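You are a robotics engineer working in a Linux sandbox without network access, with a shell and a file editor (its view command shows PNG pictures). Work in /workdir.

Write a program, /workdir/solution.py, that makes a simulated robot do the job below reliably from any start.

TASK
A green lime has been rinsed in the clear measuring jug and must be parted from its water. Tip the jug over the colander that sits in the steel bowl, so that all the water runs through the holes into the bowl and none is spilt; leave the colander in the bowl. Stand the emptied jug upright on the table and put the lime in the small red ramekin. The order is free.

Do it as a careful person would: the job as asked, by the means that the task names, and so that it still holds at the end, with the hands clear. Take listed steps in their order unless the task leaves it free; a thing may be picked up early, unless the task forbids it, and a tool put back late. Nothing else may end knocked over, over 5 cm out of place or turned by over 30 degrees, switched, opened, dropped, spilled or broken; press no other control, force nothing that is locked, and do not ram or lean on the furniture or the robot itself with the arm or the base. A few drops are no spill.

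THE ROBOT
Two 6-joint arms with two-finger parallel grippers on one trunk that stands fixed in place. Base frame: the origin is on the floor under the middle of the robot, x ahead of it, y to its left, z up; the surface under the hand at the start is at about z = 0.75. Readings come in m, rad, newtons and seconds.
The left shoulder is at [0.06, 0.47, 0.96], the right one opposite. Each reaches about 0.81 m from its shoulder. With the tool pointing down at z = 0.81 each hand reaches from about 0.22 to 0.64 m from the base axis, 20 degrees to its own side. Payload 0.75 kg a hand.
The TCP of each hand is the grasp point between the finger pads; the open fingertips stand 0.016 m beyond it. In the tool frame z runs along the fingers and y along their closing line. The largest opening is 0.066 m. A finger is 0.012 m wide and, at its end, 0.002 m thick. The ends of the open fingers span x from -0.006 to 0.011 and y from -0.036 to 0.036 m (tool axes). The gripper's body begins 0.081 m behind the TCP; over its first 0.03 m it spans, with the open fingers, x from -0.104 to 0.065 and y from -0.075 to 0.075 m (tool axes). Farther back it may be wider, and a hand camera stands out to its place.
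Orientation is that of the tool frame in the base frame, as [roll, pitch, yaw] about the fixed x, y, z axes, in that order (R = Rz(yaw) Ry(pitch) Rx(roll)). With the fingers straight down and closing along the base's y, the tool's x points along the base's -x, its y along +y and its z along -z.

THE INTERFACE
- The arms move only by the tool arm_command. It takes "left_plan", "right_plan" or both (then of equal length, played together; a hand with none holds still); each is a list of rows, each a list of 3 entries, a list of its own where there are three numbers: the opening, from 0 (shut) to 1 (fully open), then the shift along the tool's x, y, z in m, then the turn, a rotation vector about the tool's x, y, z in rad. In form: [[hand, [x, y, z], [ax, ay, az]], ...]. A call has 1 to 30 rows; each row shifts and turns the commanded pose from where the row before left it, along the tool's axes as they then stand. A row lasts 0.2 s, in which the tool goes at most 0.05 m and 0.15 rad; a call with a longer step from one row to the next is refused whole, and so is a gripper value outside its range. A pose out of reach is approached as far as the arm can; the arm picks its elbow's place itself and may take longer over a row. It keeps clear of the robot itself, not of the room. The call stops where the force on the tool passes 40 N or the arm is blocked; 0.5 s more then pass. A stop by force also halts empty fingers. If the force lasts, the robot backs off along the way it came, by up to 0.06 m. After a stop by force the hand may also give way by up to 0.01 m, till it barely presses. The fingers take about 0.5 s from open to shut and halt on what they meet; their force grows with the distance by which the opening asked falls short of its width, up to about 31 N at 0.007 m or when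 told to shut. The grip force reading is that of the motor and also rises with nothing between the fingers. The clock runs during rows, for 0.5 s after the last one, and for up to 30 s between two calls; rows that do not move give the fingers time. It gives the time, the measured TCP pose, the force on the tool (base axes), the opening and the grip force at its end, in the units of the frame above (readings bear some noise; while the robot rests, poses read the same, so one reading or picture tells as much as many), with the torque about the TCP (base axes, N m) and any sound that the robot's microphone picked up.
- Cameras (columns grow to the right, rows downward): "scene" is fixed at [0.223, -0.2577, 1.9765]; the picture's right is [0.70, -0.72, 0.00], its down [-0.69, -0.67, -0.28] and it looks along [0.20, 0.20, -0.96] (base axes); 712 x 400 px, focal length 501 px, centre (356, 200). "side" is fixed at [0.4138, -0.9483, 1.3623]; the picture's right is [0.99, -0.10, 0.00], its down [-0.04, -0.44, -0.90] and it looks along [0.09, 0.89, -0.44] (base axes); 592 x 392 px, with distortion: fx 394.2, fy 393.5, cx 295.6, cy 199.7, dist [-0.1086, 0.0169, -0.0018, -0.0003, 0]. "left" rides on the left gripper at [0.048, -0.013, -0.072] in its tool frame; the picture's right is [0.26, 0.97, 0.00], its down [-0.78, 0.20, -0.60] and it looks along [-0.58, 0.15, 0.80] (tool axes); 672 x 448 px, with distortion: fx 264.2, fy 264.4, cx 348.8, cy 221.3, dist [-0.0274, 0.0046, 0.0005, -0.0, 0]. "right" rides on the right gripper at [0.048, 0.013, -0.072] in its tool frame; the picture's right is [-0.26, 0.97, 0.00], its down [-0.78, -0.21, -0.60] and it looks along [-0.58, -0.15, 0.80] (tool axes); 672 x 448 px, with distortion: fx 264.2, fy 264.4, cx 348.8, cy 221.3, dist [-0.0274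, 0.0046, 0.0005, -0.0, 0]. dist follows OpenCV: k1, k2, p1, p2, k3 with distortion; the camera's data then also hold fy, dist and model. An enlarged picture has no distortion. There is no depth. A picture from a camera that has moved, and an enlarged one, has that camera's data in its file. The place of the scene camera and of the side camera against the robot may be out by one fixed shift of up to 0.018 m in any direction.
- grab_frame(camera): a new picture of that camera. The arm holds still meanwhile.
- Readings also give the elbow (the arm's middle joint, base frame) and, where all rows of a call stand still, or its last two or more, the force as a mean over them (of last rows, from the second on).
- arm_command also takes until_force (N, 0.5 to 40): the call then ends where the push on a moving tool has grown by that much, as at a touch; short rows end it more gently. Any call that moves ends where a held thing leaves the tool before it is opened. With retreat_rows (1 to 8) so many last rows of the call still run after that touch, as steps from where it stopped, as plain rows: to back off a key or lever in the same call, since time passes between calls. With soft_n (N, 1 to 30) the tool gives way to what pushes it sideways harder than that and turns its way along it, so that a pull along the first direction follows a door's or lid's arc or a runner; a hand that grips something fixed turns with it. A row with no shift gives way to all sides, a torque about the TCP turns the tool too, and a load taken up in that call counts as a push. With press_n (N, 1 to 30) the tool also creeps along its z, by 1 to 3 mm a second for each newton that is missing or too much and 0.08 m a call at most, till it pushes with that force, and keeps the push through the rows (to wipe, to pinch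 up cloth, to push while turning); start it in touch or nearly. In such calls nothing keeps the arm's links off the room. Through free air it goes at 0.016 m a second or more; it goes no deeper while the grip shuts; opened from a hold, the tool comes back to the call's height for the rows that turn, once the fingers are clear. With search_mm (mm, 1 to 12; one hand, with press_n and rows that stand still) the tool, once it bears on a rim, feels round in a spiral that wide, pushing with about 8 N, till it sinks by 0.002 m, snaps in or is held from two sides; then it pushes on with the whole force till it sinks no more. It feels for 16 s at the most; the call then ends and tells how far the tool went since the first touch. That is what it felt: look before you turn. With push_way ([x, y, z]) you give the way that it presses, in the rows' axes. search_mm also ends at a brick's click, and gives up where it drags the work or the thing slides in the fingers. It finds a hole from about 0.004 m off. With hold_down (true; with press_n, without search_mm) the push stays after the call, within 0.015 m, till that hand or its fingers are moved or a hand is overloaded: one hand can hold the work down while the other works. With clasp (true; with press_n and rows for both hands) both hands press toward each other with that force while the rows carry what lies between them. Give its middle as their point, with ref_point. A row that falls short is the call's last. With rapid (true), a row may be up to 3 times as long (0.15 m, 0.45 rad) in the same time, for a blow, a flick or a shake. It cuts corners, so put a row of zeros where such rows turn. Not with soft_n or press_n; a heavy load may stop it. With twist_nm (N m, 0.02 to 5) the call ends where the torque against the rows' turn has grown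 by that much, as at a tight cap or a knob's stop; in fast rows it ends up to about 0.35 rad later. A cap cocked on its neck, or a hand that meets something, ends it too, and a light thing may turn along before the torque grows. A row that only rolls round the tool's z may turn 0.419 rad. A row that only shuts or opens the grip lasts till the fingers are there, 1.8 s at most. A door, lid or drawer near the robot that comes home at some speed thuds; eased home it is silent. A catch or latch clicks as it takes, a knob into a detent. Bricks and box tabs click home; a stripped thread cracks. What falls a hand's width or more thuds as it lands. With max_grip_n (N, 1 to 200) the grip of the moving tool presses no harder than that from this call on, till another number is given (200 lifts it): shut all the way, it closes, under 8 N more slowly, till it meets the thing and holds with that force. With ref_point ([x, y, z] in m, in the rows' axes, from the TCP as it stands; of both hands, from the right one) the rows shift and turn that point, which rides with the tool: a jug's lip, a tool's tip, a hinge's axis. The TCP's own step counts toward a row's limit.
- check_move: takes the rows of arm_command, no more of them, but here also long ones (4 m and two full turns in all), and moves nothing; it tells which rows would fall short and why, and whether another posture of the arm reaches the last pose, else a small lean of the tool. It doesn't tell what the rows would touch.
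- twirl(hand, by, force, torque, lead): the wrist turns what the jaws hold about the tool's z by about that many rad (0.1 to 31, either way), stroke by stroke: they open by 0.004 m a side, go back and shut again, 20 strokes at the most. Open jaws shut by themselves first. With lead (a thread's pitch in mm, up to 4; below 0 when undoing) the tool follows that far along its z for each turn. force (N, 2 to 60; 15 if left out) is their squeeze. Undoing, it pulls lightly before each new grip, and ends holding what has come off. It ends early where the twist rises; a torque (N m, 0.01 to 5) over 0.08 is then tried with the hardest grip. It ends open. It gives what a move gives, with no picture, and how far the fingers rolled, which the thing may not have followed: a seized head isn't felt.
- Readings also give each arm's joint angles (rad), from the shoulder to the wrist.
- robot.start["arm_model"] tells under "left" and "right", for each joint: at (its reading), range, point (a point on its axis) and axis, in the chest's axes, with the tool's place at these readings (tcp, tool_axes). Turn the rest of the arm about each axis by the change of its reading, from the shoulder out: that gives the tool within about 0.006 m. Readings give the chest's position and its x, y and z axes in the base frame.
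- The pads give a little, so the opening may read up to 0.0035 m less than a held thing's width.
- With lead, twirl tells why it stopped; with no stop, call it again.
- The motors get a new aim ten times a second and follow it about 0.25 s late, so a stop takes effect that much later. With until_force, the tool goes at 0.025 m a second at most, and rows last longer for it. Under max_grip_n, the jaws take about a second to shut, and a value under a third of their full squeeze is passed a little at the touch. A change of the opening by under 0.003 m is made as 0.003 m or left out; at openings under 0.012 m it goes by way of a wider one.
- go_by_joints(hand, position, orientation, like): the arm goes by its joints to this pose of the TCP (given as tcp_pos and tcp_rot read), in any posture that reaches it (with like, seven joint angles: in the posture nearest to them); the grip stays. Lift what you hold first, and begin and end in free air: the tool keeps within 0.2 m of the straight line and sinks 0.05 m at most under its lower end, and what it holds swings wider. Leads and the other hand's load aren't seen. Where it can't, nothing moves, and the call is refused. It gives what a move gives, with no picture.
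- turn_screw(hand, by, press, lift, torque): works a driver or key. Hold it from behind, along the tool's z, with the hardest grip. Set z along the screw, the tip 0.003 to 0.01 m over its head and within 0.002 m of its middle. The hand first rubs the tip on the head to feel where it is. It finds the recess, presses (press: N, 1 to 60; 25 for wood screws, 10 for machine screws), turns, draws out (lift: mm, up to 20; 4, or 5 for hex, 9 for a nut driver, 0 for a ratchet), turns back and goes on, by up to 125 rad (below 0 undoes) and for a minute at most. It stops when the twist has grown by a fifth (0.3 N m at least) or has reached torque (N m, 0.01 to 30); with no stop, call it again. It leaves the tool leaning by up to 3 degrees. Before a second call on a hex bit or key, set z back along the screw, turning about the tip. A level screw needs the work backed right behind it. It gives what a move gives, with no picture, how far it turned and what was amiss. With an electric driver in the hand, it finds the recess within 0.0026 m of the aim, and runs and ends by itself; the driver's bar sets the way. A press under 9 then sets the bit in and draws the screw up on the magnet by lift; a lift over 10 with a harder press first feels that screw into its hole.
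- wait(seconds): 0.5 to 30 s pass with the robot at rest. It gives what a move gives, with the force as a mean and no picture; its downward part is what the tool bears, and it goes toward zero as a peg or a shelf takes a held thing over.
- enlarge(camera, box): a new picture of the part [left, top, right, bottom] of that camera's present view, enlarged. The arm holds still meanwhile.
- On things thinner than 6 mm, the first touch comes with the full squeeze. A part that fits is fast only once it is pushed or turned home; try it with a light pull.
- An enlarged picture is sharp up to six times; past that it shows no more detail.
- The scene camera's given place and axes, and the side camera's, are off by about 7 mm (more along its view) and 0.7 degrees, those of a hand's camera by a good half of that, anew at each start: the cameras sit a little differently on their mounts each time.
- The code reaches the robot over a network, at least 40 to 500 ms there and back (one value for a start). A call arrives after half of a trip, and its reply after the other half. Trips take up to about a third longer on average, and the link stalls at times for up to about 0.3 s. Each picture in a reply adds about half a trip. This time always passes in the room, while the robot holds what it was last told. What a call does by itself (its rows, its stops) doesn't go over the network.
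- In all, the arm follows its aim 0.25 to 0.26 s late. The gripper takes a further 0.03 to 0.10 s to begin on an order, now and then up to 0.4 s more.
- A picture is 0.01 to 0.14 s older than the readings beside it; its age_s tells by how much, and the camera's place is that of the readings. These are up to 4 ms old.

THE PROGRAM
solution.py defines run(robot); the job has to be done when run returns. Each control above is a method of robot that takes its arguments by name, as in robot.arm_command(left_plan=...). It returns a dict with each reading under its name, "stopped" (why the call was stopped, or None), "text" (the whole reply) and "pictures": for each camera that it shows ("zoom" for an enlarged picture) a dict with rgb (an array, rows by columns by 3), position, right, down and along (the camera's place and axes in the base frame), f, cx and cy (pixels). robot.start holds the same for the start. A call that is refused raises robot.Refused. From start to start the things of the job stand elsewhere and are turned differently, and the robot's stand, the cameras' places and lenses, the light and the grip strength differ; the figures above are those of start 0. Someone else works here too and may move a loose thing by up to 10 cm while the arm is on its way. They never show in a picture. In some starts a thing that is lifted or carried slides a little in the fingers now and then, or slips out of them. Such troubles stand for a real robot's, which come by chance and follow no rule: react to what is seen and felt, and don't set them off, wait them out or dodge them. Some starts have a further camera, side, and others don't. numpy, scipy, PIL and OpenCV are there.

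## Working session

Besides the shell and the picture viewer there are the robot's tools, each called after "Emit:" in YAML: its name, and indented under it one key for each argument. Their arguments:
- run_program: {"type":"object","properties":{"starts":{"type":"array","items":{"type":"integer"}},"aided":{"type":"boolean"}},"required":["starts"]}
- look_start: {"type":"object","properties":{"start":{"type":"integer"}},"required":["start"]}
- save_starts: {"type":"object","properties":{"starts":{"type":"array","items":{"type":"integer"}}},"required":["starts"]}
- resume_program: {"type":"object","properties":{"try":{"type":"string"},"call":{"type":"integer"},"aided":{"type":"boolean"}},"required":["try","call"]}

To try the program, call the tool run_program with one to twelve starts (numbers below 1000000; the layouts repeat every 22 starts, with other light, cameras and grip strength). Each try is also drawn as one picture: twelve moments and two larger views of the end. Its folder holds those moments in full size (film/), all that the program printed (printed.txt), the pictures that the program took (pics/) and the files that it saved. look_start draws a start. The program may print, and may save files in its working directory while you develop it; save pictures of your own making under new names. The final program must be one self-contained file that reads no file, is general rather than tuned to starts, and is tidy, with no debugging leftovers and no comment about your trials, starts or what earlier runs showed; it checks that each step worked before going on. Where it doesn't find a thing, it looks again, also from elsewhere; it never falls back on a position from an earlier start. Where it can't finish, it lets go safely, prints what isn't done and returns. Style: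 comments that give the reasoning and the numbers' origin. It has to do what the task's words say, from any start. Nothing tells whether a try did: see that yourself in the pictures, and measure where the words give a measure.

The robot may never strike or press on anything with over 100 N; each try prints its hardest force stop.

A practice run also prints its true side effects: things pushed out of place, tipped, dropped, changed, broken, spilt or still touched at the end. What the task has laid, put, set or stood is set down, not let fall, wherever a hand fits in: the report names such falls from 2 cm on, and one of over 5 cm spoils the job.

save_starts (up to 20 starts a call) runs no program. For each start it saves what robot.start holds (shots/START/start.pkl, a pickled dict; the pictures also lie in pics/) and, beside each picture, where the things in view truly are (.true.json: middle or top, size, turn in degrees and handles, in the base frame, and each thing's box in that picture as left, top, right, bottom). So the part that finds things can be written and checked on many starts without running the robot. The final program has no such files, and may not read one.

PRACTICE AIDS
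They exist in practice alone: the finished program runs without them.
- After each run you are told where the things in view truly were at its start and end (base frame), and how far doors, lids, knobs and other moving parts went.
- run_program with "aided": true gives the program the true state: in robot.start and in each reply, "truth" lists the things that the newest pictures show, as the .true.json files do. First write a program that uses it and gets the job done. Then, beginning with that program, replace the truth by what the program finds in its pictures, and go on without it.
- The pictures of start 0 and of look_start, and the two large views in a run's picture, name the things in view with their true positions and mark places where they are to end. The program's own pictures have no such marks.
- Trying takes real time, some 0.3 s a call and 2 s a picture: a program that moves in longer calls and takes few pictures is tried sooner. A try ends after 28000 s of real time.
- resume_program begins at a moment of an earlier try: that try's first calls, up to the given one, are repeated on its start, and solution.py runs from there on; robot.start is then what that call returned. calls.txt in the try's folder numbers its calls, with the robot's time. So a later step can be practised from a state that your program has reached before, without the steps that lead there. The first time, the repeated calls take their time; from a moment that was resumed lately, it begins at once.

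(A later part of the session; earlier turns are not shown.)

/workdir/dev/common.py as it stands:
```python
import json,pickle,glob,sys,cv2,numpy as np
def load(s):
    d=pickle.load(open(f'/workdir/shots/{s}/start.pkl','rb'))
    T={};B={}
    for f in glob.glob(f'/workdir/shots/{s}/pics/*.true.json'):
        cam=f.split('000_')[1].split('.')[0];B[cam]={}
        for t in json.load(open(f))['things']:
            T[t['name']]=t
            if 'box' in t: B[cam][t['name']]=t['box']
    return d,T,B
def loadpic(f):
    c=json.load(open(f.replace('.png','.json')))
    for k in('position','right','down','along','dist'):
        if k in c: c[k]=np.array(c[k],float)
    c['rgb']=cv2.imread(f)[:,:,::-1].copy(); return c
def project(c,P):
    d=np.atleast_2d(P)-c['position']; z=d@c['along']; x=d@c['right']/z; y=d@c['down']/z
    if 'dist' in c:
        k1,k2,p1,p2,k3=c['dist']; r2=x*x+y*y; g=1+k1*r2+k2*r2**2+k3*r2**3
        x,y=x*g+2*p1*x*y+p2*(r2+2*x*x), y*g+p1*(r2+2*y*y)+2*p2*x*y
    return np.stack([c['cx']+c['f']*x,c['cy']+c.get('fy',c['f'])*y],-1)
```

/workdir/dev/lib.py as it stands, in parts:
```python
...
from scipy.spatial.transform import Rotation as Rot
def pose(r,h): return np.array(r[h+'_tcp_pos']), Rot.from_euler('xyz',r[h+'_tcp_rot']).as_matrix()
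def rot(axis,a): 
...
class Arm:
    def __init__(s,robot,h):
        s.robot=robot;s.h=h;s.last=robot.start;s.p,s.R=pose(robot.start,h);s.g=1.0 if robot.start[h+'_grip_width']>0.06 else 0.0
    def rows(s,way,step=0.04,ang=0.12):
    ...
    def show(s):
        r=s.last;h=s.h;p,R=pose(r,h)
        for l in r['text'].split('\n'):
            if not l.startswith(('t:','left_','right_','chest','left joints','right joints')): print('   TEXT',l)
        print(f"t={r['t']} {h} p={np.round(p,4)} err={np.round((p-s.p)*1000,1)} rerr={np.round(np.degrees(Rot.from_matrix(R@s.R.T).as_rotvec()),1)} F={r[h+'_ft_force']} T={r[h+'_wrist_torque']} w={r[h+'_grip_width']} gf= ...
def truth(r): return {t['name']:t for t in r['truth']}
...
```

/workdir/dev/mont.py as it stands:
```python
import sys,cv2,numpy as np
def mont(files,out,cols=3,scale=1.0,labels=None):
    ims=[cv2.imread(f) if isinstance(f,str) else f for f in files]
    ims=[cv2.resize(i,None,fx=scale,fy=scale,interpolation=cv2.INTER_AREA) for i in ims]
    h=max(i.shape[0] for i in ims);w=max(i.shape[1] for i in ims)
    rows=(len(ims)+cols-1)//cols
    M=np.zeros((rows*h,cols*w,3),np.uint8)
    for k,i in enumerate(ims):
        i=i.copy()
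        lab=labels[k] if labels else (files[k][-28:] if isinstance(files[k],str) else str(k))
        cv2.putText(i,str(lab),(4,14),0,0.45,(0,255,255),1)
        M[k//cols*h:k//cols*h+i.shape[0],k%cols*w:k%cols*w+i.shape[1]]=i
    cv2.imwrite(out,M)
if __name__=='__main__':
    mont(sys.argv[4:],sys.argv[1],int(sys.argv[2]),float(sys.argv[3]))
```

```bash
cd /workdir/dev; cat > core.py <<'E'
import numpy as np, cv2
from scipy.spatial.transform import Rotation as Rot
X,Y,Z=np.eye(3)
TABLE=0.75; JUG_TOP=0.895; COL_TOP=0.887; COL_FLOOR=0.786
def rot(axis,angle):
    return Rot.from_rotvec(np.asarray(axis,float)*angle).as_matrix()
def rotvec(R): return Rot.from_matrix(R).as_rotvec()
def unit(v): return v/np.linalg.norm(v)
def flat(v): return np.array([v[0],v[1],0.0])
def heading(v): return np.arctan2(v[1],v[0])
def wrap(a): return (a+np.pi)%(2*np.pi)-np.pi
STRAIGHT=np.array([[0,0,1],[0,1,0],[-1,0,0.]])
def aim(head,pitch,roll=0.0):
    return Rot.from_euler('ZYX',[head,pitch,roll]).as_matrix()@STRAIGHT
class Stopped(Exception): pass
class Arm:
    LEAD=np.radians([0,0.95,0.5,0,0,0])
    def __init__(self,robot,side,model=None):
        self.robot,self.side=robot,side
        start=robot.start if robot else model
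        self.shoulder=np.array([0.06,0.47 if side=='left' else -0.47,0.96])
        self.upper,self.fore,self.hand=0.3058,0.30,0.1997
        self.reply=start
        self.sent=self.pose(); self.goal=self.pose()
        self.opening=float(np.clip(start[side+'_grip_width']/0.066,0,1))
        self.drift=np.zeros(6); self.sense=np.zeros(6)
    def pose(self):
        return np.array(self.reply[self.side+'_tcp_pos']),Rot.from_euler('xyz',self.reply[self.side+'_tcp_rot']).as_matrix()
    def width(self): return self.reply[self.side+'_grip_width']
    def stretch(self,p,R):
        return np.linalg.norm(p-self.hand*R[...,2]-self.shoulder,axis=-1)
    def joints(self,p,R):
        w=p-self.hand*R[...,2]-self.shoulder
        d=np.minimum(np.linalg.norm(w,axis=-1),self.upper+self.fore-1e-4)
        rise=np.arctan2(w[...,2],np.hypot(w[...,0],w[...,1]))
        up=rise+np.arccos((self.upper**2+d*d-self.fore**2)/(2*self.upper*d))
        fore=rise-np.arccos((self.fore**2+d*d-self.upper**2)/(2*self.fore*d))
        waist=np.arctan2(w[...,1],w[...,0])
        F=Rot.from_euler('ZY',np.stack([waist,-fore],-1)).as_matrix()
        M=np.swapaxes(F,-1,-2)@R@STRAIGHT.T
        return np.stack([waist,-up,up-fore,np.arctan2(M[...,1,0],-M[...,2,0]),np.arccos(np.clip(M[...,0,0],-1,1)),np.arctan2(M[...,0,1],M[...,0,2])],-1)
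    def place(self,q):
        U=Rot.from_euler('ZY',[q[0],q[1]]).as_matrix(); F=Rot.from_euler('ZY',[q[0],q[1]+q[2]]).as_matrix()
        R=F@Rot.from_euler('XYX',q[3:]).as_matrix()@STRAIGHT
        return self.shoulder+self.upper*U[:,0]+self.fore*F[:,0]+self.hand*R[:,2],R
    @staticmethod
    def between(a,b,step,turn):
        rv=rotvec(a[1].T@b[1])
        n=int(max(1,np.ceil(np.linalg.norm(b[0]-a[0])/step),np.ceil(np.linalg.norm(rv)/turn)))
        return [(a[0]+(b[0]-a[0])*k/n,a[1]@rot(rv,k/n)) for k in range(1,n+1)]
    def send(self,poses,**options):
        q_before=self.joints(*self.pose()); rows=[]; sent=self.sent
        for p,R in poses:
            q=self.joints(p,R)
            self.sense=np.where(abs(q-q_before)>0.002,np.sign(q-q_before),self.sense); q_before=q
            p,R=self.place(q+self.sense*self.LEAD)
            p,R=p+self.drift[:3],rot(self.drift[3:],1)@R
            w=p-self.hand*R[:,2]-self.shoulder
            p=p-unit(w)*max(0,np.linalg.norm(w)-0.603)
            for nxt in self.between(sent,(p,R),0.048,0.145):
                rows.append(([self.opening,(sent[1].T@(nxt[0]-sent[0])).tolist(),rotvec(sent[1].T@nxt[1]).tolist()],nxt)); sent=nxt
        for k in range(0,len(rows),30):
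            part=rows[k:k+30]
            self.reply=self.robot.arm_command(**{self.side+'_plan':[r[0] for r in part]},**options)
            self.sent=part[-1][1]
            for l in self.reply['text'].split('\n'):
                if not l.startswith(('t:','left_','right_','chest','left joints','right joints','stops so')): print('   TEXT',l)
            if self.reply['stopped']:
                self.sent=self.pose(); return False
        return True
    def follow(self,way,step=0.03,turn=0.12,learn=True,**options):
        poses=[];at=self.goal
        for w in way: poses+=self.between(at,w,step,turn); at=w
        poses.append(at)
        for attempt in range(8):
            if self.send(poses,**options): break
            p,R=self.pose()
            k=int(np.argmin([np.linalg.norm(a-p)+0.1*np.linalg.norm(rotvec(b@R.T)) for a,b in poses]))
            poses=poses[min(k+1,len(poses)-1):]
        else: raise Stopped()
        self.goal=at
        e=self.error()
        if learn: self.drift=np.clip(self.drift+0.8*e,-np.repeat([0.025,0.08],3),np.repeat([0.025,0.08],3))
        r=self.reply;h=self.side
        print(f"t={r['t']} {h[0]} p={self.pose()[0]} e={np.round(e[:3]*1000,1)} {np.round(np.degrees(e[3:]),1)} drift={np.round(self.drift[:3]*1000)} D={self.stretch(*at):.3f} s={self.sense[1:3]} |F|={np.linalg.norm(r[h+'_ft_force']):.0f} Fz={r[h+'_ft_force'][2]} w={self.width()} q={np.round(self.joints(*self.pose())[3:],2)}")
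    def error(self):
        p,R=self.pose(); return np.r_[self.goal[0]-p,rotvec(self.goal[1]@R.T)]
    def go(self,p,R=None,**k): self.follow([(np.array(p,float),self.goal[1] if R is None else R)],**k)
    def swing(self,p,R,**k):
        a,b=self.joints(*self.goal),self.joints(np.array(p,float),R)
        n=int(np.ceil(max(np.abs(b-a).max()/0.1,1)))
        self.follow([self.place(a+(b-a)*i/n) for i in range(1,n+1)],step=0.045,turn=0.14,**k)
    def settle(self,tol=0.002,tries=4):
        for _ in range(tries):
            if np.linalg.norm(self.error()[:3])<tol: break
            self.follow([self.goal])
    def grip(self,opening,n=2,**options):
        self.opening=opening
        self.reply=self.robot.arm_command(**{self.side+'_plan':[[opening,[0,0,0],[0,0,0]]]*n},**options)
        print('grip',opening,self.width(),self.reply[self.side+'_grip_force'],self.reply['stopped'])
def box(x,y,z,n=3):
    g=np.stack(np.meshgrid(*[np.linspace(*a,n) for a in (x,y,z)]),-1).reshape(-1,3); return g
def ring(r,z,n=24):
    a=np.arange(n)*2*np.pi/n; return np.stack([r*np.cos(a),r*np.sin(a),np.full(n,z)],-1)
def hand_body(side):
    s=-1 if side=='left' else 1
    return np.vstack([box((-0.03,0.03),(-0.075,0.075),(-0.115,-0.081)),box((0.04,0.066),(s*0.003,s*0.029),(-0.095,-0.066),2),
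      box((-0.104,-0.06),(-0.022,0.022),(-0.135,-0.095),2),box((-0.03,0.03),(-0.028,0.028),(-0.17,-0.13),2),ring(0.04,-0.2,8)])
JUG_POINTS=np.vstack([ring(0.06,0),ring(0.051,-0.145),[[0.072,0,0],[-0.102,0,-0.015],[-0.102,0,-0.11]]])
LIP=np.array([0.072,0,0])
def pinch(phi,beta,depth=0.02):
    """tool pose in the jug frame (x spout, z up)"""
    R=aim(np.pi/2+phi,beta)
    return 0.057*R[:,1]-depth*Z,R
def pour_path(arm,jug,grasp,bowl,sigma,psi,near,tilts=np.radians([45,55,65,75,85,95,105,118])):
    u=unit(flat(bowl-arm.shoulder)); s=rot(Z,-sigma)@u
    gp,gR=grasp
    pts=np.vstack([JUG_POINTS,gp+hand_body(arm.side)@gR.T])-LIP
    yaw0=heading(jug[1][:,0]); dyaw=wrap(heading(s)-psi-yaw0)
    spot=flat(bowl)-near*u-0.03*s
    d=rot(Z,psi)@X
    def pose(f,th,at):
        Q=rot(Z,yaw0+f*dyaw)@rot(np.cross(Z,d),th)
        lip=at+(COL_TOP+0.025-(pts@Q.T)[:,2].min())*Z
        return lip+Q@(gp-LIP),Q@gR
    lip0=flat(jug[0]+jug[1]@LIP)
    carry=[pose(f,f*tilts[0],lip0+f*(spot-lip0)) for f in np.linspace(0,1,6)]
    tip=[pose(1,th,spot) for th in tilts[1:]]
    return carry,tip
E
cat > t4.py <<'E'
from core import *
from common import load
import itertools
for s in (0,3,7,11,16,21):
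    d,T,B=load(s);A=Arm(None,'right',d)
    J=np.array(T['measuring jug']['centre'])+[0,-0.015,0];J[2]=JUG_TOP;jug=(J,rot(Z,-np.pi/2))
    C=np.array(T['steel mixing bowl']['centre'])
    res=[]
    for phi,beta,sig in itertools.product((35,50,65),(45,55,65,75,85),(70,90,110,130,150)):
        g=pinch(*np.radians([phi,beta]))
        carry,tip=pour_path(A,jug,g,C,np.radians(sig),np.radians(20),0.03)
        G=(J+jug[1]@g[0],jug[1]@g[1])
        P=[G]+carry+tip
        p=np.array([a for a,b in P]);R=np.array([b for a,b in P]);q=A.joints(p,R)
        res.append((round(A.stretch(p,R).max(),3),phi,beta,sig,'q5',round(q[:,4].min(),2),round(q[:,4].max(),2),'q4',np.round(q[[0,-1],3],2),'q6',np.round([q[:,5].min(),q[:,5].max()],2),'lipz',round((tip[-2][0]+tip[-2][1]@g[1].T@(LIP-g[0]))[2],3)))
    res.sort(key=lambda r:r[0]);print('start',s)
    for r in [r for r in res if r[5]>0.35][:6]: print('  ',*r)
E
python3 t4.py
```

```text
start 0
   0.576 65 65 130 q5 0.48 1.52 q4 [0.34 2.75] q6 [-1.73 -0.31] lipz 0.941
   0.578 65 65 110 q5 0.48 1.6 q4 [0.34 2.49] q6 [-1.4  -0.43] lipz 0.941
   0.589 50 65 110 q5 0.44 1.52 q4 [0.03 2.44] q6 [-1.13 -0.04] lipz 0.917
   0.592 65 65 90 q5 0.48 1.69 q4 [0.34 2.34] q6 [-1.09 -0.43] lipz 0.941
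   0.593 50 65 130 q5 0.44 1.43 q4 [0.03 2.73] q6 [-1.48  0.2 ] lipz 0.917
   0.595 50 65 90 q5 0.44 1.62 q4 [0.03 2.26] q6 [-0.81 -0.04] lipz 0.917
start 3
   0.411 65 45 110 q5 0.66 1.88 q4 [1.41 2.87] q6 [-2.23 -1.26] lipz 0.964
   0.417 65 45 130 q5 0.39 1.86 q4 [ 1.41 -3.1 ] q6 [-2.23 -1.15] lipz 0.964
   0.42 50 45 110 q5 0.41 1.72 q4 [1.81 2.81] q6 [-2.26 -0.78] lipz 0.932
   0.421 50 45 90 q5 0.41 1.78 q4 [1.81 2.49] q6 [-2.26 -0.91] lipz 0.932
   0.423 65 45 90 q5 0.66 1.93 q4 [1.41 2.6 ] q6 [-2.23 -1.22] lipz 0.964
   0.437 65 55 110 q5 0.56 1.88 q4 [1.03 2.64] q6 [-1.77 -1.  ] lipz 0.954
start 7
   0.627 35 55 90 q5 0.4 1.2 q4 [-0.66  2.18] q6 [-0.31  0.98] lipz 0.912
   0.631 35 55 110 q5 0.4 1.18 q4 [-0.66  2.51] q6 [-0.82  0.98] lipz 0.912
   0.631 65 65 130 q5 0.51 1.33 q4 [0.2  2.74] q6 [-1.62 -0.07] lipz 0.941
   0.633 65 65 110 q5 0.51 1.39 q4 [0.2  2.49] q6 [-1.19 -0.27] lipz 0.941
   0.643 50 65 110 q5 0.52 1.32 q4 [-0.07  2.42] q6 [-0.94  0.14] lipz 0.917
   0.647 65 65 90 q5 0.51 1.48 q4 [0.2  2.35] q6 [-0.78 -0.27] lipz 0.941
start 11
   0.617 65 45 110 q5 0.53 1.18 q4 [1.17 2.89] q6 [-1.67 -0.59] lipz 0.964
   0.629 65 45 90 q5 0.53 1.19 q4 [1.17 2.63] q6 [-1.67 -0.76] lipz 0.964
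   0.64 65 55 110 q5 0.58 1.13 q4 [0.7  2.65] q6 [-1.19 -0.45] lipz 0.954
   0.641 65 55 130 q5 0.46 1.17 q4 [0.7  2.95] q6 [-1.69 -0.11] lipz 0.954
   0.648 50 55 110 q5 0.42 1.11 q4 [0.47 2.59] q6 [-0.97 -0.06] lipz 0.925
   0.652 50 55 90 q5 0.42 1.25 q4 [0.47 2.34] q6 [-0.71 -0.32] lipz 0.925
start 16
   0.553 65 65 130 q5 0.43 1.58 q4 [0.3  2.74] q6 [-1.77 -0.31] lipz 0.941
   0.555 65 65 110 q5 0.43 1.67 q4 [0.3  2.48] q6 [-1.46 -0.35] lipz 0.941
   0.566 50 65 110 q5 0.41 1.58 q4 [-0.05  2.43] q6 [-1.18  0.08] lipz 0.917
   0.568 65 65 90 q5 0.43 1.77 q4 [0.3  2.33] q6 [-1.19 -0.35] lipz 0.941
   0.57 50 65 130 q5 0.41 1.49 q4 [-0.05  2.73] q6 [-1.51  0.12] lipz 0.917
   0.572 50 65 90 q5 0.41 1.7 q4 [-0.05  2.25] q6 [-0.91  0.08] lipz 0.917
start 21
   0.403 65 45 110 q5 0.68 1.9 q4 [1.39 2.87] q6 [-2.24 -1.28] lipz 0.964
   0.41 65 45 130 q5 0.39 1.88 q4 [ 1.39 -3.1 ] q6 [-2.24 -1.16] lipz 0.964
   0.413 50 45 90 q5 0.43 1.8 q4 [1.78 2.48] q6 [-2.26 -0.93] lipz 0.932
   0.413 50 45 110 q5 0.43 1.74 q4 [1.78 2.81] q6 [-2.26 -0.8 ] lipz 0.932
   0.416 65 45 90 q5 0.68 1.94 q4 [1.39 2.6 ] q6 [-2.24 -1.22] lipz 0.964
   0.43 65 55 110 q5 0.58 1.9 q4 [1.02 2.64] q6 [-1.79 -1.01] lipz 0.954
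```

```bash
cd /workdir/dev; python3 - <<'E'
s=open('core.py').read()
s=s[:s.index('def pour_path')]+'''
TILTS=np.radians([0,15,30,45,55,62,69,76,83,90,97,105,112,120])
LEEWAY=np.array([9,9,9,0.12,0.075,0.06,0.055,0.05,0.05,0.045,0.045,0.045,0.045,0.045])
EASY=0.545
def pour_path(arm,jug,grasp,bowl,sigma,psi):
    u=unit(flat(bowl-arm.shoulder)); s=rot(Z,-sigma)@u
    gp,gR=grasp
    pts=np.vstack([JUG_POINTS,gp+hand_body(arm.side)@gR.T])-LIP
    yaw0=heading(jug[1][:,0]); dyaw=wrap(heading(s)-psi-yaw0)
    lip0=flat(jug[0]+jug[1]@LIP); centre=flat(bowl)
    f=np.minimum(TILTS/TILTS[3],1)
    Q=Rot.from_rotvec(np.outer(yaw0+f*dyaw,Z)).as_matrix()@Rot.from_rotvec(np.outer(TILTS,rot(Z,psi)@Y)).as_matrix()
    lip=lip0+np.outer(f,centre-0.03*s-lip0)+np.outer(COL_TOP+0.025-(Q[:,2]@pts.T).min(1),Z)
    p,R=lip+Q@(gp-LIP),Q@gR
    w=p-arm.hand*R[:,:,2]-arm.shoulder
    out=np.hypot(w[:,0],w[:,1])
    pull=np.maximum(out-np.sqrt(EASY**2-w[:,2]**2),0)
    off=(lip-centre-(pull/out)[:,None]*w)*[1,1,0]
    off*=np.minimum(1,LEEWAY/np.linalg.norm(off,axis=1))[:,None]
    p=p+(centre+off-lip)*[1,1,0]
    return p,R,lip[:,2],off
'''
open('core.py','w').write(s)
E
cat > t4.py <<'E'
from core import *
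from common import load
import itertools
np.set_printoptions(precision=2,suppress=True,linewidth=200)
for s in (0,3,6,7,11,16,10):
    d,T,B=load(s);A=Arm(None,'right',d)
    J=np.array(T['measuring jug']['centre'])+[0,-0.015,0];J[2]=JUG_TOP;jug=(J,rot(Z,-np.pi/2))
    C=np.array(T['steel mixing bowl']['centre'])
    res=[]
    for phi,beta,sig in itertools.product((38,48,58,68),(40,45,50,55,65,75,85),(70,90,110,130)):
        g=pinch(*np.radians([phi,beta]))
        p,R,lz,off=pour_path(A,jug,g,C,np.radians(sig),np.radians(25))
        G=(J+jug[1]@g[0],jug[1]@g[1])
        p=np.vstack([G[0],p]);R=np.vstack([G[1][None],R]);q=A.joints(p,R)
        D=A.stretch(p,R).max()
        cost=max(D-EASY,0)+0.5*(lz[-4]-0.912)+0.1*max(0,0.45-q[:,4].min())+0.1*max(0,np.abs(q[:,3]).max()-2.7)+0.0005*max(0,60-beta)+0.0001*abs(sig-90)
        res.append((round(cost,3),round(D,3),phi,beta,sig,'q5',round(q[:,4].min(),2),round(q[:,4].max(),2),'q4',np.round(q[[0,-1],3],2),'q6',np.round([q[:,5].min(),q[:,5].max()],2),'lipz',lz[[4,6,-4]],q,off))
    res.sort(key=lambda r:r[0]);print('start',s)
    for r in res[:3]: print('  ',*r[:-2])
    print('   sh',res[0][-2][:,1]);print('   el',res[0][-2][:,2])
E
python3 t4.py
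```

```text
start 0
   0.002 0.545 58 65 110 q5 0.45 1.48 q4 [0.2  2.48] q6 [-1.13 -0.25] lipz [0.98 0.95 0.91]
   0.003 0.545 48 65 110 q5 0.44 1.42 q4 [-0.01  2.43] q6 [-0.94  0.02] lipz [0.98 0.95 0.91]
   0.004 0.545 38 65 130 q5 0.47 1.25 q4 [-0.21  2.68] q6 [-1.1  0.5] lipz [0.98 0.95 0.91]
   sh [-1.24 -1.47 -1.22 -0.91 -0.83 -0.77 -0.71 -0.65 -0.59 -0.52 -0.48 -0.45 -0.42 -0.42 -0.41]
   el [1.95 1.62 1.3  0.9  0.9  0.9  0.9  0.9  0.9  0.9  0.9  0.9  0.9  0.9  0.9 ]
start 3
   0.0 0.545 38 75 90 q5 0.61 1.85 q4 [0.06 2.07] q6 [-0.6  -0.15] lipz [0.98 0.95 0.91]
   0.0 0.545 48 75 90 q5 0.63 1.89 q4 [0.15 2.1 ] q6 [-0.81 -0.37] lipz [0.98 0.95 0.91]
   0.0 0.545 48 85 90 q5 0.83 2.0 q4 [0.04 2.  ] q6 [-0.75 -0.32] lipz [0.98 0.95 0.91]
   sh [-1.4  -1.62 -1.44 -1.18 -0.91 -0.85 -0.79 -0.75 -0.7  -0.65 -0.6  -0.55 -0.5  -0.45 -0.44]
   el [2.1  1.74 1.5  1.2  0.9  0.9  0.9  0.93 0.96 0.98 0.98 0.97 0.96 0.95 0.94]
start 6
   0.02 0.549 68 65 130 q5 0.57 1.36 q4 [0.42 2.77] q6 [-1.59 -0.35] lipz [0.98 0.95 0.92]
   0.022 0.553 58 55 110 q5 0.39 1.36 q4 [0.69 2.67] q6 [-1.22 -0.45] lipz [0.98 0.95 0.92]
   0.023 0.558 58 65 130 q5 0.53 1.29 q4 [0.3  2.76] q6 [-1.43 -0.09] lipz [0.98 0.95 0.91]
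   sh [-1.05 -1.24 -0.95 -0.89 -0.81 -0.72 -0.67 -0.62 -0.56 -0.49 -0.45 -0.43 -0.42 -0.42 -0.41]
   el [1.65 1.34 0.93 0.9  0.9  0.87 0.88 0.9  0.9  0.9  0.9  0.9  0.9  0.9  0.9 ]
start 7
   0.022 0.552 68 65 130 q5 0.52 1.36 q4 [0.25 2.77] q6 [-1.59 -0.24] lipz [0.98 0.95 0.92]
   0.025 0.561 58 65 130 q5 0.5 1.29 q4 [0.07 2.76] q6 [-1.43  0.02] lipz [0.98 0.95 0.91]
   0.034 0.55 38 45 110 q5 0.27 1.08 q4 [-1.49  2.71] q6 [-0.98  1.77] lipz [0.98 0.95 0.91]
   sh [-1.12 -1.32 -1.02 -0.89 -0.81 -0.71 -0.66 -0.62 -0.56 -0.49 -0.45 -0.43 -0.42 -0.42 -0.41]
   el [1.77 1.45 1.03 0.9  0.9  0.85 0.86 0.9  0.9  0.9  0.9  0.9  0.9  0.9  0.9 ]
start 11
   0.051 0.577 58 50 110 q5 0.43 1.21 q4 [0.88 2.75] q6 [-1.25 -0.54] lipz [0.98 0.95 0.92]
   0.051 0.589 58 55 110 q5 0.5 1.22 q4 [0.63 2.65] q6 [-1.08 -0.48] lipz [0.98 0.95 0.92]
   0.055 0.586 68 65 130 q5 0.61 1.3 q4 [0.4  2.76] q6 [-1.55 -0.32] lipz [0.98 0.95 0.92]
   sh [-0.96 -1.18 -0.93 -0.84 -0.76 -0.57 -0.49 -0.45 -0.4  -0.36 -0.32 -0.3  -0.3  -0.3  -0.29]
   el [1.62 1.36 0.99 0.9  0.9  0.67 0.61 0.64 0.65 0.68 0.65 0.65 0.66 0.66 0.65]
start 16
   0.002 0.545 38 65 110 q5 0.46 1.4 q4 [-0.29  2.37] q6 [-0.76  0.53] lipz [0.98 0.95 0.91]
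   0.002 0.545 58 75 110 q5 0.65 1.6 q4 [0.05 2.31] q6 [-1.06 -0.13] lipz [0.98 0.95 0.91]
   0.002 0.545 68 75 110 q5 0.66 1.63 q4 [0.14 2.33] q6 [-1.25 -0.35] lipz [0.98 0.95 0.91]
   sh [-1.26 -1.49 -1.24 -0.95 -0.88 -0.82 -0.77 -0.71 -0.65 -0.59 -0.55 -0.52 -0.48 -0.45 -0.44]
   el [1.97 1.65 1.31 0.9  0.9  0.9  0.9  0.9  0.9  0.9  0.9  0.93 0.95 0.95 0.95]
start 10
   0.0 0.545 48 65 90 q5 0.46 1.69 q4 [0.33 2.24] q6 [-0.78 -0.41] lipz [0.98 0.95 0.91]
   0.0 0.545 58 65 90 q5 0.52 1.73 q4 [0.48 2.3 ] q6 [-0.97 -0.67] lipz [0.98 0.95 0.91]
   0.002 0.545 38 75 110 q5 0.67 1.56 q4 [0.04 2.23] q6 [-0.71  0.07] lipz [0.98 0.95 0.91]
   sh [-1.29 -1.53 -1.34 -1.07 -0.86 -0.79 -0.74 -0.68 -0.62 -0.56 -0.51 -0.48 -0.43 -0.42 -0.42]
   el [2.02 1.69 1.45 1.12 0.9  0.9  0.9  0.9  0.9  0.9  0.9  0.9  0.9  0.9  0.9 ]
```

```bash
cd /workdir/dev; cat > t5.py <<'E'
from common import *
from core import *
from mont import mont
ims=[]
for s,cam in((1,'side'),(21,'side'),(20,'scene'),(13,'scene')):
    d,T,B=load(s);c=d['pictures'][cam];im=c['rgb'][:,:,::-1].copy()
    for x,z,col in((0.18,0.83,(0,255,0)),(0.18,0.79,(255,0,0)),(0.2,0.83,(0,0,255))):
        for u in project(c,np.array([[x,y,z] for y in np.linspace(-0.6,0.6,25)])): cv2.circle(im,tuple(int(round(a)) for a in u),1,col,-1)
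    ims.append(cv2.convertScaleAbs(im,alpha=1.5))
for f,R in(('012',aim(0,np.pi/2)),('015',aim(np.pi/2,np.pi/2))):
    c=loadpic(f'../runs/004_start0/pics/{f}_zoom.png');im=cv2.convertScaleAbs(c['rgb'][:,:,::-1].copy(),alpha=1.6)
    P=np.vstack([hand_body('right'),[[0.0025,0.034,0.016],[0.0025,-0.034,0.016]]])
    for u in project(c,np.array([0.398,-0.2,1.052])+P@R.T): cv2.circle(im,tuple(int(round(a)) for a in u),1,(0,255,0),-1)
    ims.append(im)
mont(ims,'m1.png',2,1)
E
python3 t5.py
```

```text
(no output)
```

View /workdir/dev/m1.png

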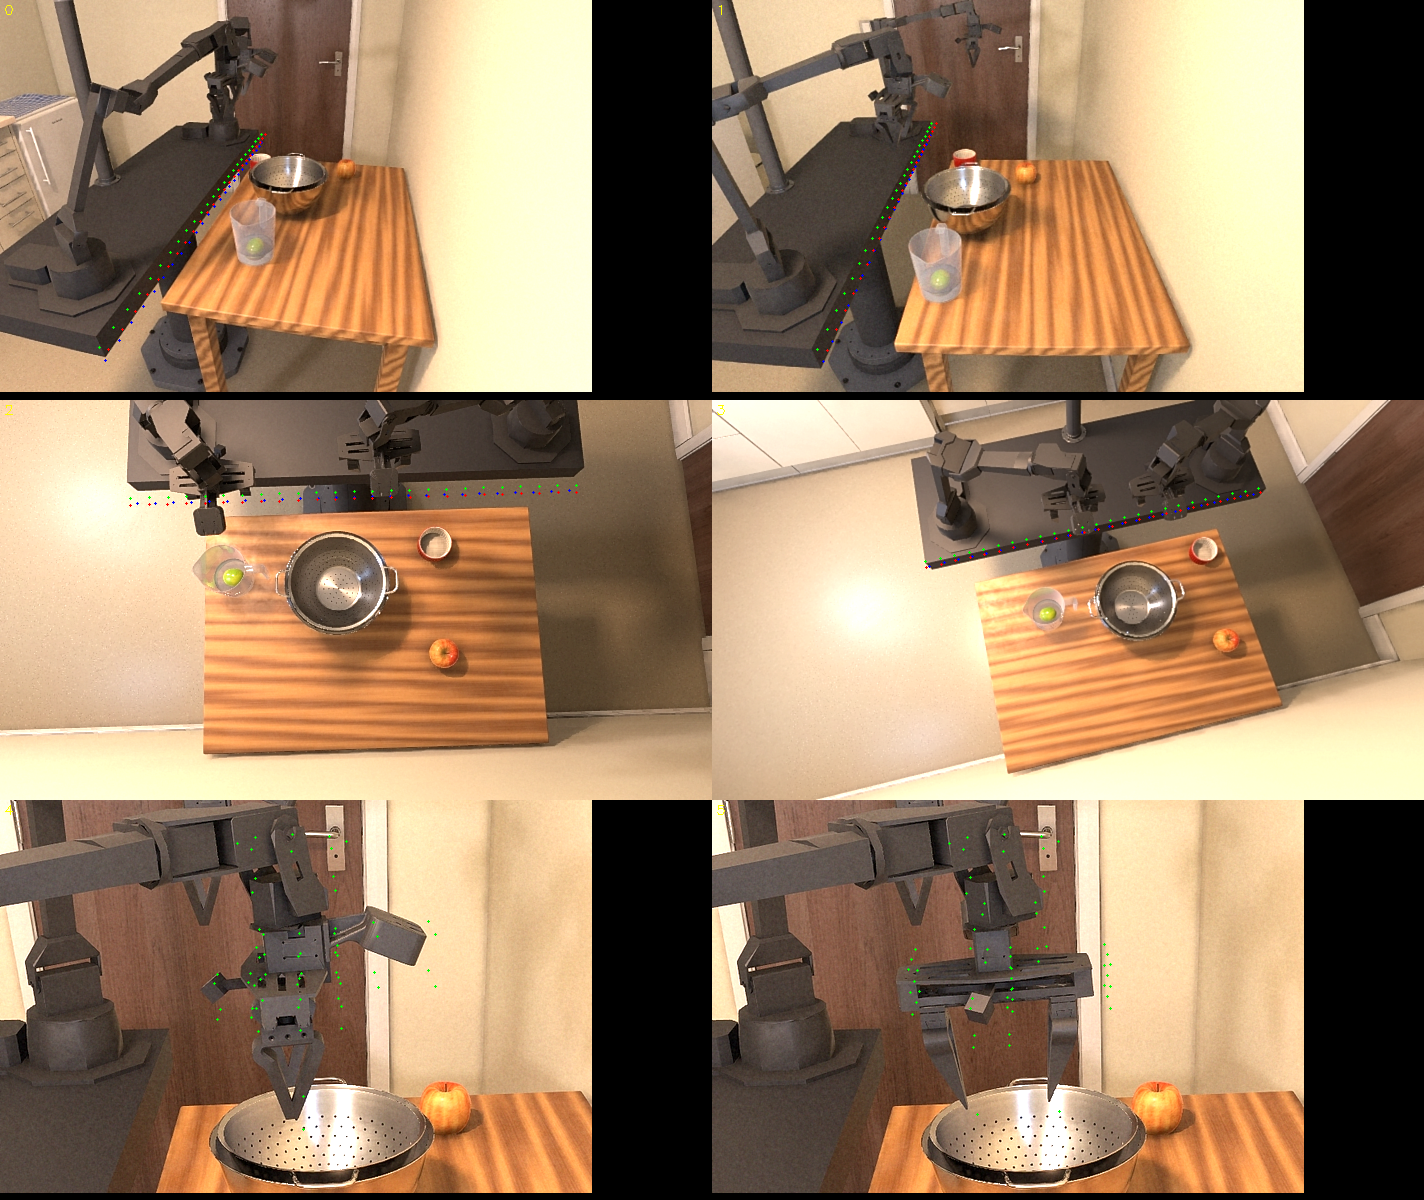

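```bash
cd /workdir/dev; python3 - <<'E'
s=open('core.py').read()
s=s.replace("(-0.095,-0.066)","(-0.1,-0.07)")
s=s[:s.index('TILTS=')]+'''
TILTS=np.radians([0,15,30,45,55,62,69,76,83,90,97,105,112,120])
LEEWAY=np.array([9,9,9,0.12,0.075,0.06,0.055,0.05,0.05,0.045,0.045,0.045,0.045,0.045])
SKEW=np.radians(25)
def pour_path(arm,jug,grasp,bowl,sigma,easy=0.57,leeway=LEEWAY):
    u=unit(flat(bowl-arm.shoulder)); s=rot(Z,-sigma)@u
    gp,gR=grasp
    pts=np.vstack([JUG_POINTS,gp+hand_body(arm.side)@gR.T])-LIP
    yaw0=heading(jug[1][:,0]); dyaw=wrap(heading(s)-SKEW-yaw0)
    lip0=flat(jug[0]+jug[1]@LIP); centre=flat(bowl)
    f=np.minimum(TILTS/TILTS[3],1)
    Q=Rot.from_rotvec(np.outer(yaw0+f*dyaw,Z)).as_matrix()@Rot.from_rotvec(np.outer(TILTS,rot(Z,SKEW)@Y)).as_matrix()
    lip=lip0+np.outer(f,centre-0.03*s-lip0)+np.outer(COL_TOP+0.025-(Q[:,2]@pts.T).min(1),Z)
    p,R=lip+Q@(gp-LIP),Q@gR
    w=p-arm.hand*R[:,:,2]-arm.shoulder
    out=np.hypot(w[:,0],w[:,1])
    pull=np.maximum(out-np.sqrt(easy**2-w[:,2]**2),0)
    off=(lip-centre-(pull/out)[:,None]*w)*[1,1,0]
    off*=np.minimum(1,leeway/np.linalg.norm(off,axis=1))[:,None]
    p=p+(centre+off-lip)*[1,1,0]
    return p,R,lip[:,2],off
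def plan_pour(arm,jug,bowl):
    best=None
    for phi in (40,48,56,64):
        for beta in (45,50,55,60,65,75):
            g=pinch(*np.radians([phi,beta]))
            for sig in (80,95,110,125):
                p,R,lz,off=pour_path(arm,jug,g,bowl,np.radians(sig))
                p=np.vstack([jug[0]+jug[1]@g[0],p]);R=np.vstack([(jug[1]@g[1])[None],R]);q=arm.joints(p,R)
                D=arm.stretch(p,R).max()
                cost=2*max(D-0.57,0)+0.4*np.linalg.norm(off[5:],axis=1).mean()+0.5*(lz[-4]-0.912)+0.1*max(0,0.45-q[:,4].min())+0.2*max(0,np.abs(q[:,3]).max()-2.7)+0.2*max(0,q[:,4].max()-1.9)+0.0004*abs(65-beta)+0.0001*abs(phi-45)
                if best is None or cost<best[0]: best=(cost,g,np.radians(sig),(phi,beta,sig,D))
    print('pour plan',best[0],best[3]); return best[1],best[2]
INSIDE=np.array([[0,0.786],[0.056,0.786],[0.070,0.80],[0.084,0.82],[0.094,0.84],[0.101,0.86],[0.107,0.887],[0.150,0.887],[0.152,0.87],[0.1521,0.75],[2,0.75]])
def room(P,bowl):
    r=np.hypot(P[...,0]-bowl[0],P[...,1]-bowl[1]); z=P[...,2]; d=np.full(r.shape,9.0)
    for a,b in zip(INSIDE[:-1],INSIDE[1:]):
        v=b-a; t=np.clip(((r-a[0])*v[0]+(z-a[1])*v[1])/(v@v),0,1)
        d=np.minimum(d,np.hypot(r-a[0]-t*v[0],z-a[1]-t*v[1]))
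    return np.where(z<np.interp(r,INSIDE[:,0],INSIDE[:,1]),-d,d)
def fingers(gap):
    return np.array([[0.002+a*w,b*(gap/2+t),z] for z,w,t in((0.016,0.006,0.003),(-0.01,0.012,0.009),(-0.05,0.022,0.021)) for a in(-1,1) for b in(-1,1)])
def postures(arm,target,leans):
    head=heading(target-arm.shoulder)
    lean=np.array([[0,0,0]]+[[l*np.cos(a),l*np.sin(a),0] for l in np.radians(leans) for a in head+np.arange(16)*np.pi/8])
    rolls=np.radians(np.arange(-165,166,15))
    R=Rot.from_rotvec(lean).as_matrix()[:,None]@np.array([aim(head-r,np.pi/2) for r in rolls])[None]
    return R.reshape(-1,3,3)
def way_up(arm,p,R,rise):
    up=Z-R[...,1]*R[...,2,1,None]
    p=p+rise*up/np.linalg.norm(up,axis=-1,keepdims=True)
    w=p-arm.hand*R[...,2]-arm.shoulder
    out=np.hypot(w[...,0],w[...,1])
    return p-(np.maximum(out-np.sqrt(0.598**2-w[...,2]**2),0)/out)[...,None]*w*[1,1,0]
def plan_hand(arm,target,bowl,gap,axis=None,lean_cost=0.01):
    R=postures(arm,target,(7,14,21,28,35,42))
    p=target-0.003*R[:,:,2]
    q=arm.joints(p,R);D=arm.stretch(p,R)
    ok=(D<0.596)&(q[:,4]>0.35)&(q[:,4]<2.0)&(np.abs(q[:,5])<2.85)&(np.abs(q[:,3])<2.0)
    R,p,q,D=R[ok],p[ok],q[ok],D[ok]
    body=hand_body(arm.side)@R.transpose(0,2,1); tips=fingers(gap)@R.transpose(0,2,1)
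    cb=np.full(len(R),9.0);cf=cb.copy()
    for rise in (0,0.025,0.05,0.08):
        at=way_up(arm,p,R,rise)[:,None]
        B=at+body
        cb=np.minimum(cb,np.minimum(room(B,bowl),np.minimum(B[...,2]-0.82,np.hypot(np.maximum(B[...,0]-0.18,0),np.maximum(B[...,2]-0.84,0)))).min(1))
        cf=np.minimum(cf,room(at+tips,bowl).min(1))
    lean=np.arccos(-R[:,2,2])
    span=np.zeros(len(R)) if axis is None else np.hypot(0.047,0.0357*(R[:,:,1]@axis))-0.047
    cost=np.maximum(0.02-cb,0)+2*np.maximum(0.006-cb,0)+2*np.maximum(0.006-cf,0)+1.2*span+0.2*np.maximum(D-0.56,0)+lean_cost*lean+0.001*np.abs(q[:,5])
    k=np.argmin(cost)
    print('hand plan cost %.4f body %.3f fingers %.3f span %.3f D %.3f lean %.0f roll %.0f'%(cost[k],cb[k],cf[k],span[k],D[k],np.degrees(lean[k]),np.degrees(q[k,5])))
    return p[k],R[k]
'''
open('core.py','w').write(s)
E
cat > t6.py <<'E'
from core import *
from common import load
import time
for s in (0,11,20):
    d,T,B=load(s);A=Arm(None,'left',d)
    C=np.array(T['steel mixing bowl']['centre']);u=unit(flat(C-A.shoulder));print('start',s)
    for r,a in((0,0),(0.048,0),(0.048,90),(0.048,135),(0.048,180)):
        o=rot(Z,np.radians(a))@u
        for ax in (0,90):
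            print(r,a,ax,end=' ');t=time.time()
            plan_hand(A,flat(C)+r*o+0.81*Z,C,0.066,rot(Z,np.radians(ax))@o)
print(time.time()-t)
for s in (0,1,4,7,11):
    d,T,B=load(s);A=Arm(None,'left',d);C=np.array(T['steel mixing bowl']['centre'])
    plan_hand(A,flat(T['ramekin']['centre'])+0.783*Z,C,0.055,None,0.04)
E
python3 t6.py
```

```text
start 0
0 0 0 hand plan cost nan body 0.021 fingers 0.011 span 0.003 D 0.528 lean nan roll -150
0 0 90 hand plan cost nan body 0.021 fingers 0.011 span 0.009 D 0.528 lean nan roll -150
0.048 0 0 hand plan cost nan body -0.004 fingers -0.008 span 0.003 D 0.576 lean nan roll -150
0.048 0 90 hand plan cost nan body -0.004 fingers -0.008 span 0.009 D 0.576 lean nan roll -150
0.048 90 0 hand plan cost 0.0165 body 0.021 fingers 0.001 span 0.000 D 0.537 lean 28 roll -96
0.048 90 90 hand plan cost 0.0298 body 0.020 fingers -0.006 span 0.000 D 0.500 lean 28 roll -28
0.048 135 0 hand plan cost nan body 0.007 fingers -0.005 span 0.003 D 0.496 lean nan roll -105
0.048 135 90 hand plan cost nan body 0.007 fingers -0.005 span 0.010 D 0.496 lean nan roll -105
0.048 180 0 hand plan cost nan body 0.007 fingers -0.006 span 0.003 D 0.481 lean nan roll -150
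0.048 180 90 hand plan cost nan body 0.007 fingers -0.006 span 0.009 D 0.481 lean nan roll -150
start 11
0 0 0 hand plan cost 0.0284 body 0.005 fingers 0.007 span 0.001 D 0.586 lean 21 roll 21
0 0 90 hand plan cost 0.0387 body 0.005 fingers 0.007 span 0.009 D 0.586 lean 21 roll -36
0.048 0 0 hand plan cost 0.0270 body 0.012 fingers 0.002 span 0.000 D 0.583 lean 35 roll -0
0.048 0 90 hand plan cost 0.0410 body 0.015 fingers -0.001 span 0.009 D 0.583 lean 35 roll -30
0.048 90 0 hand plan cost 0.0631 body 0.011 fingers -0.009 span 0.011 D 0.590 lean 28 roll -14
0.048 90 90 hand plan cost 0.0506 body 0.011 fingers -0.009 span 0.000 D 0.590 lean 28 roll -14
0.048 135 0 hand plan cost 0.0575 body -0.003 fingers 0.003 span 0.000 D 0.595 lean 7 roll -135
0.048 135 90 hand plan cost 0.0693 body 0.000 fingers -0.001 span 0.011 D 0.595 lean 7 roll -150
0.048 180 0 hand plan cost 0.0477 body 0.009 fingers -0.005 span 0.003 D 0.596 lean 7 roll -147
0.048 180 90 hand plan cost 0.0548 body 0.009 fingers -0.005 span 0.009 D 0.596 lean 7 roll -147
start 20
0 0 0 hand plan cost 0.0330 body 0.003 fingers 0.009 span 0.000 D 0.595 lean 21 roll 0
0 0 90 hand plan cost 0.0474 body 0.003 fingers 0.009 span 0.012 D 0.595 lean 21 roll 0
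0.048 0 0 hand plan cost 0.0465 body 0.002 fingers 0.002 span 0.000 D 0.578 lean 42 roll -15
0.048 0 90 hand plan cost 0.0555 body 0.005 fingers -0.002 span 0.009 D 0.578 lean 42 roll -30
0.048 90 0 hand plan cost 0.0759 body 0.003 fingers -0.007 span 0.010 D 0.592 lean 35 roll -19
0.048 90 90 hand plan cost 0.0644 body 0.003 fingers -0.007 span 0.000 D 0.592 lean 35 roll -19
0.048 135 0 hand plan cost 0.0766 body -0.005 fingers -0.002 span 0.001 D 0.590 lean 14 roll -147
0.048 135 90 hand plan cost 0.0873 body -0.003 fingers -0.009 span 0.002 D 0.585 lean 21 roll 155
0.048 180 0 hand plan cost 0.0678 body -0.000 fingers -0.004 span 0.003 D 0.586 lean 14 roll 144
0.048 180 90 hand plan cost 0.0748 body -0.000 fingers -0.004 span 0.009 D 0.586 lean 14 roll 144
0.050345659255981445
hand plan cost nan body 0.006 fingers 0.020 span 0.000 D 0.434 lean nan roll -30
hand plan cost nan body 0.027 fingers 0.020 span 0.000 D 0.213 lean nan roll -75
hand plan cost nan body -0.010 fingers 0.013 span 0.000 D 0.409 lean nan roll -60
hand plan cost nan body 0.036 fingers 0.020 span 0.000 D 0.426 lean nan roll -105
hand plan cost nan body 0.014 fingers 0.020 span 0.000 D 0.565 lean nan roll 150/workdir/dev/core.py:183: RuntimeWarning: invalid value encountered in arccos
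  lean=np.arccos(-R[:,2,2])
```

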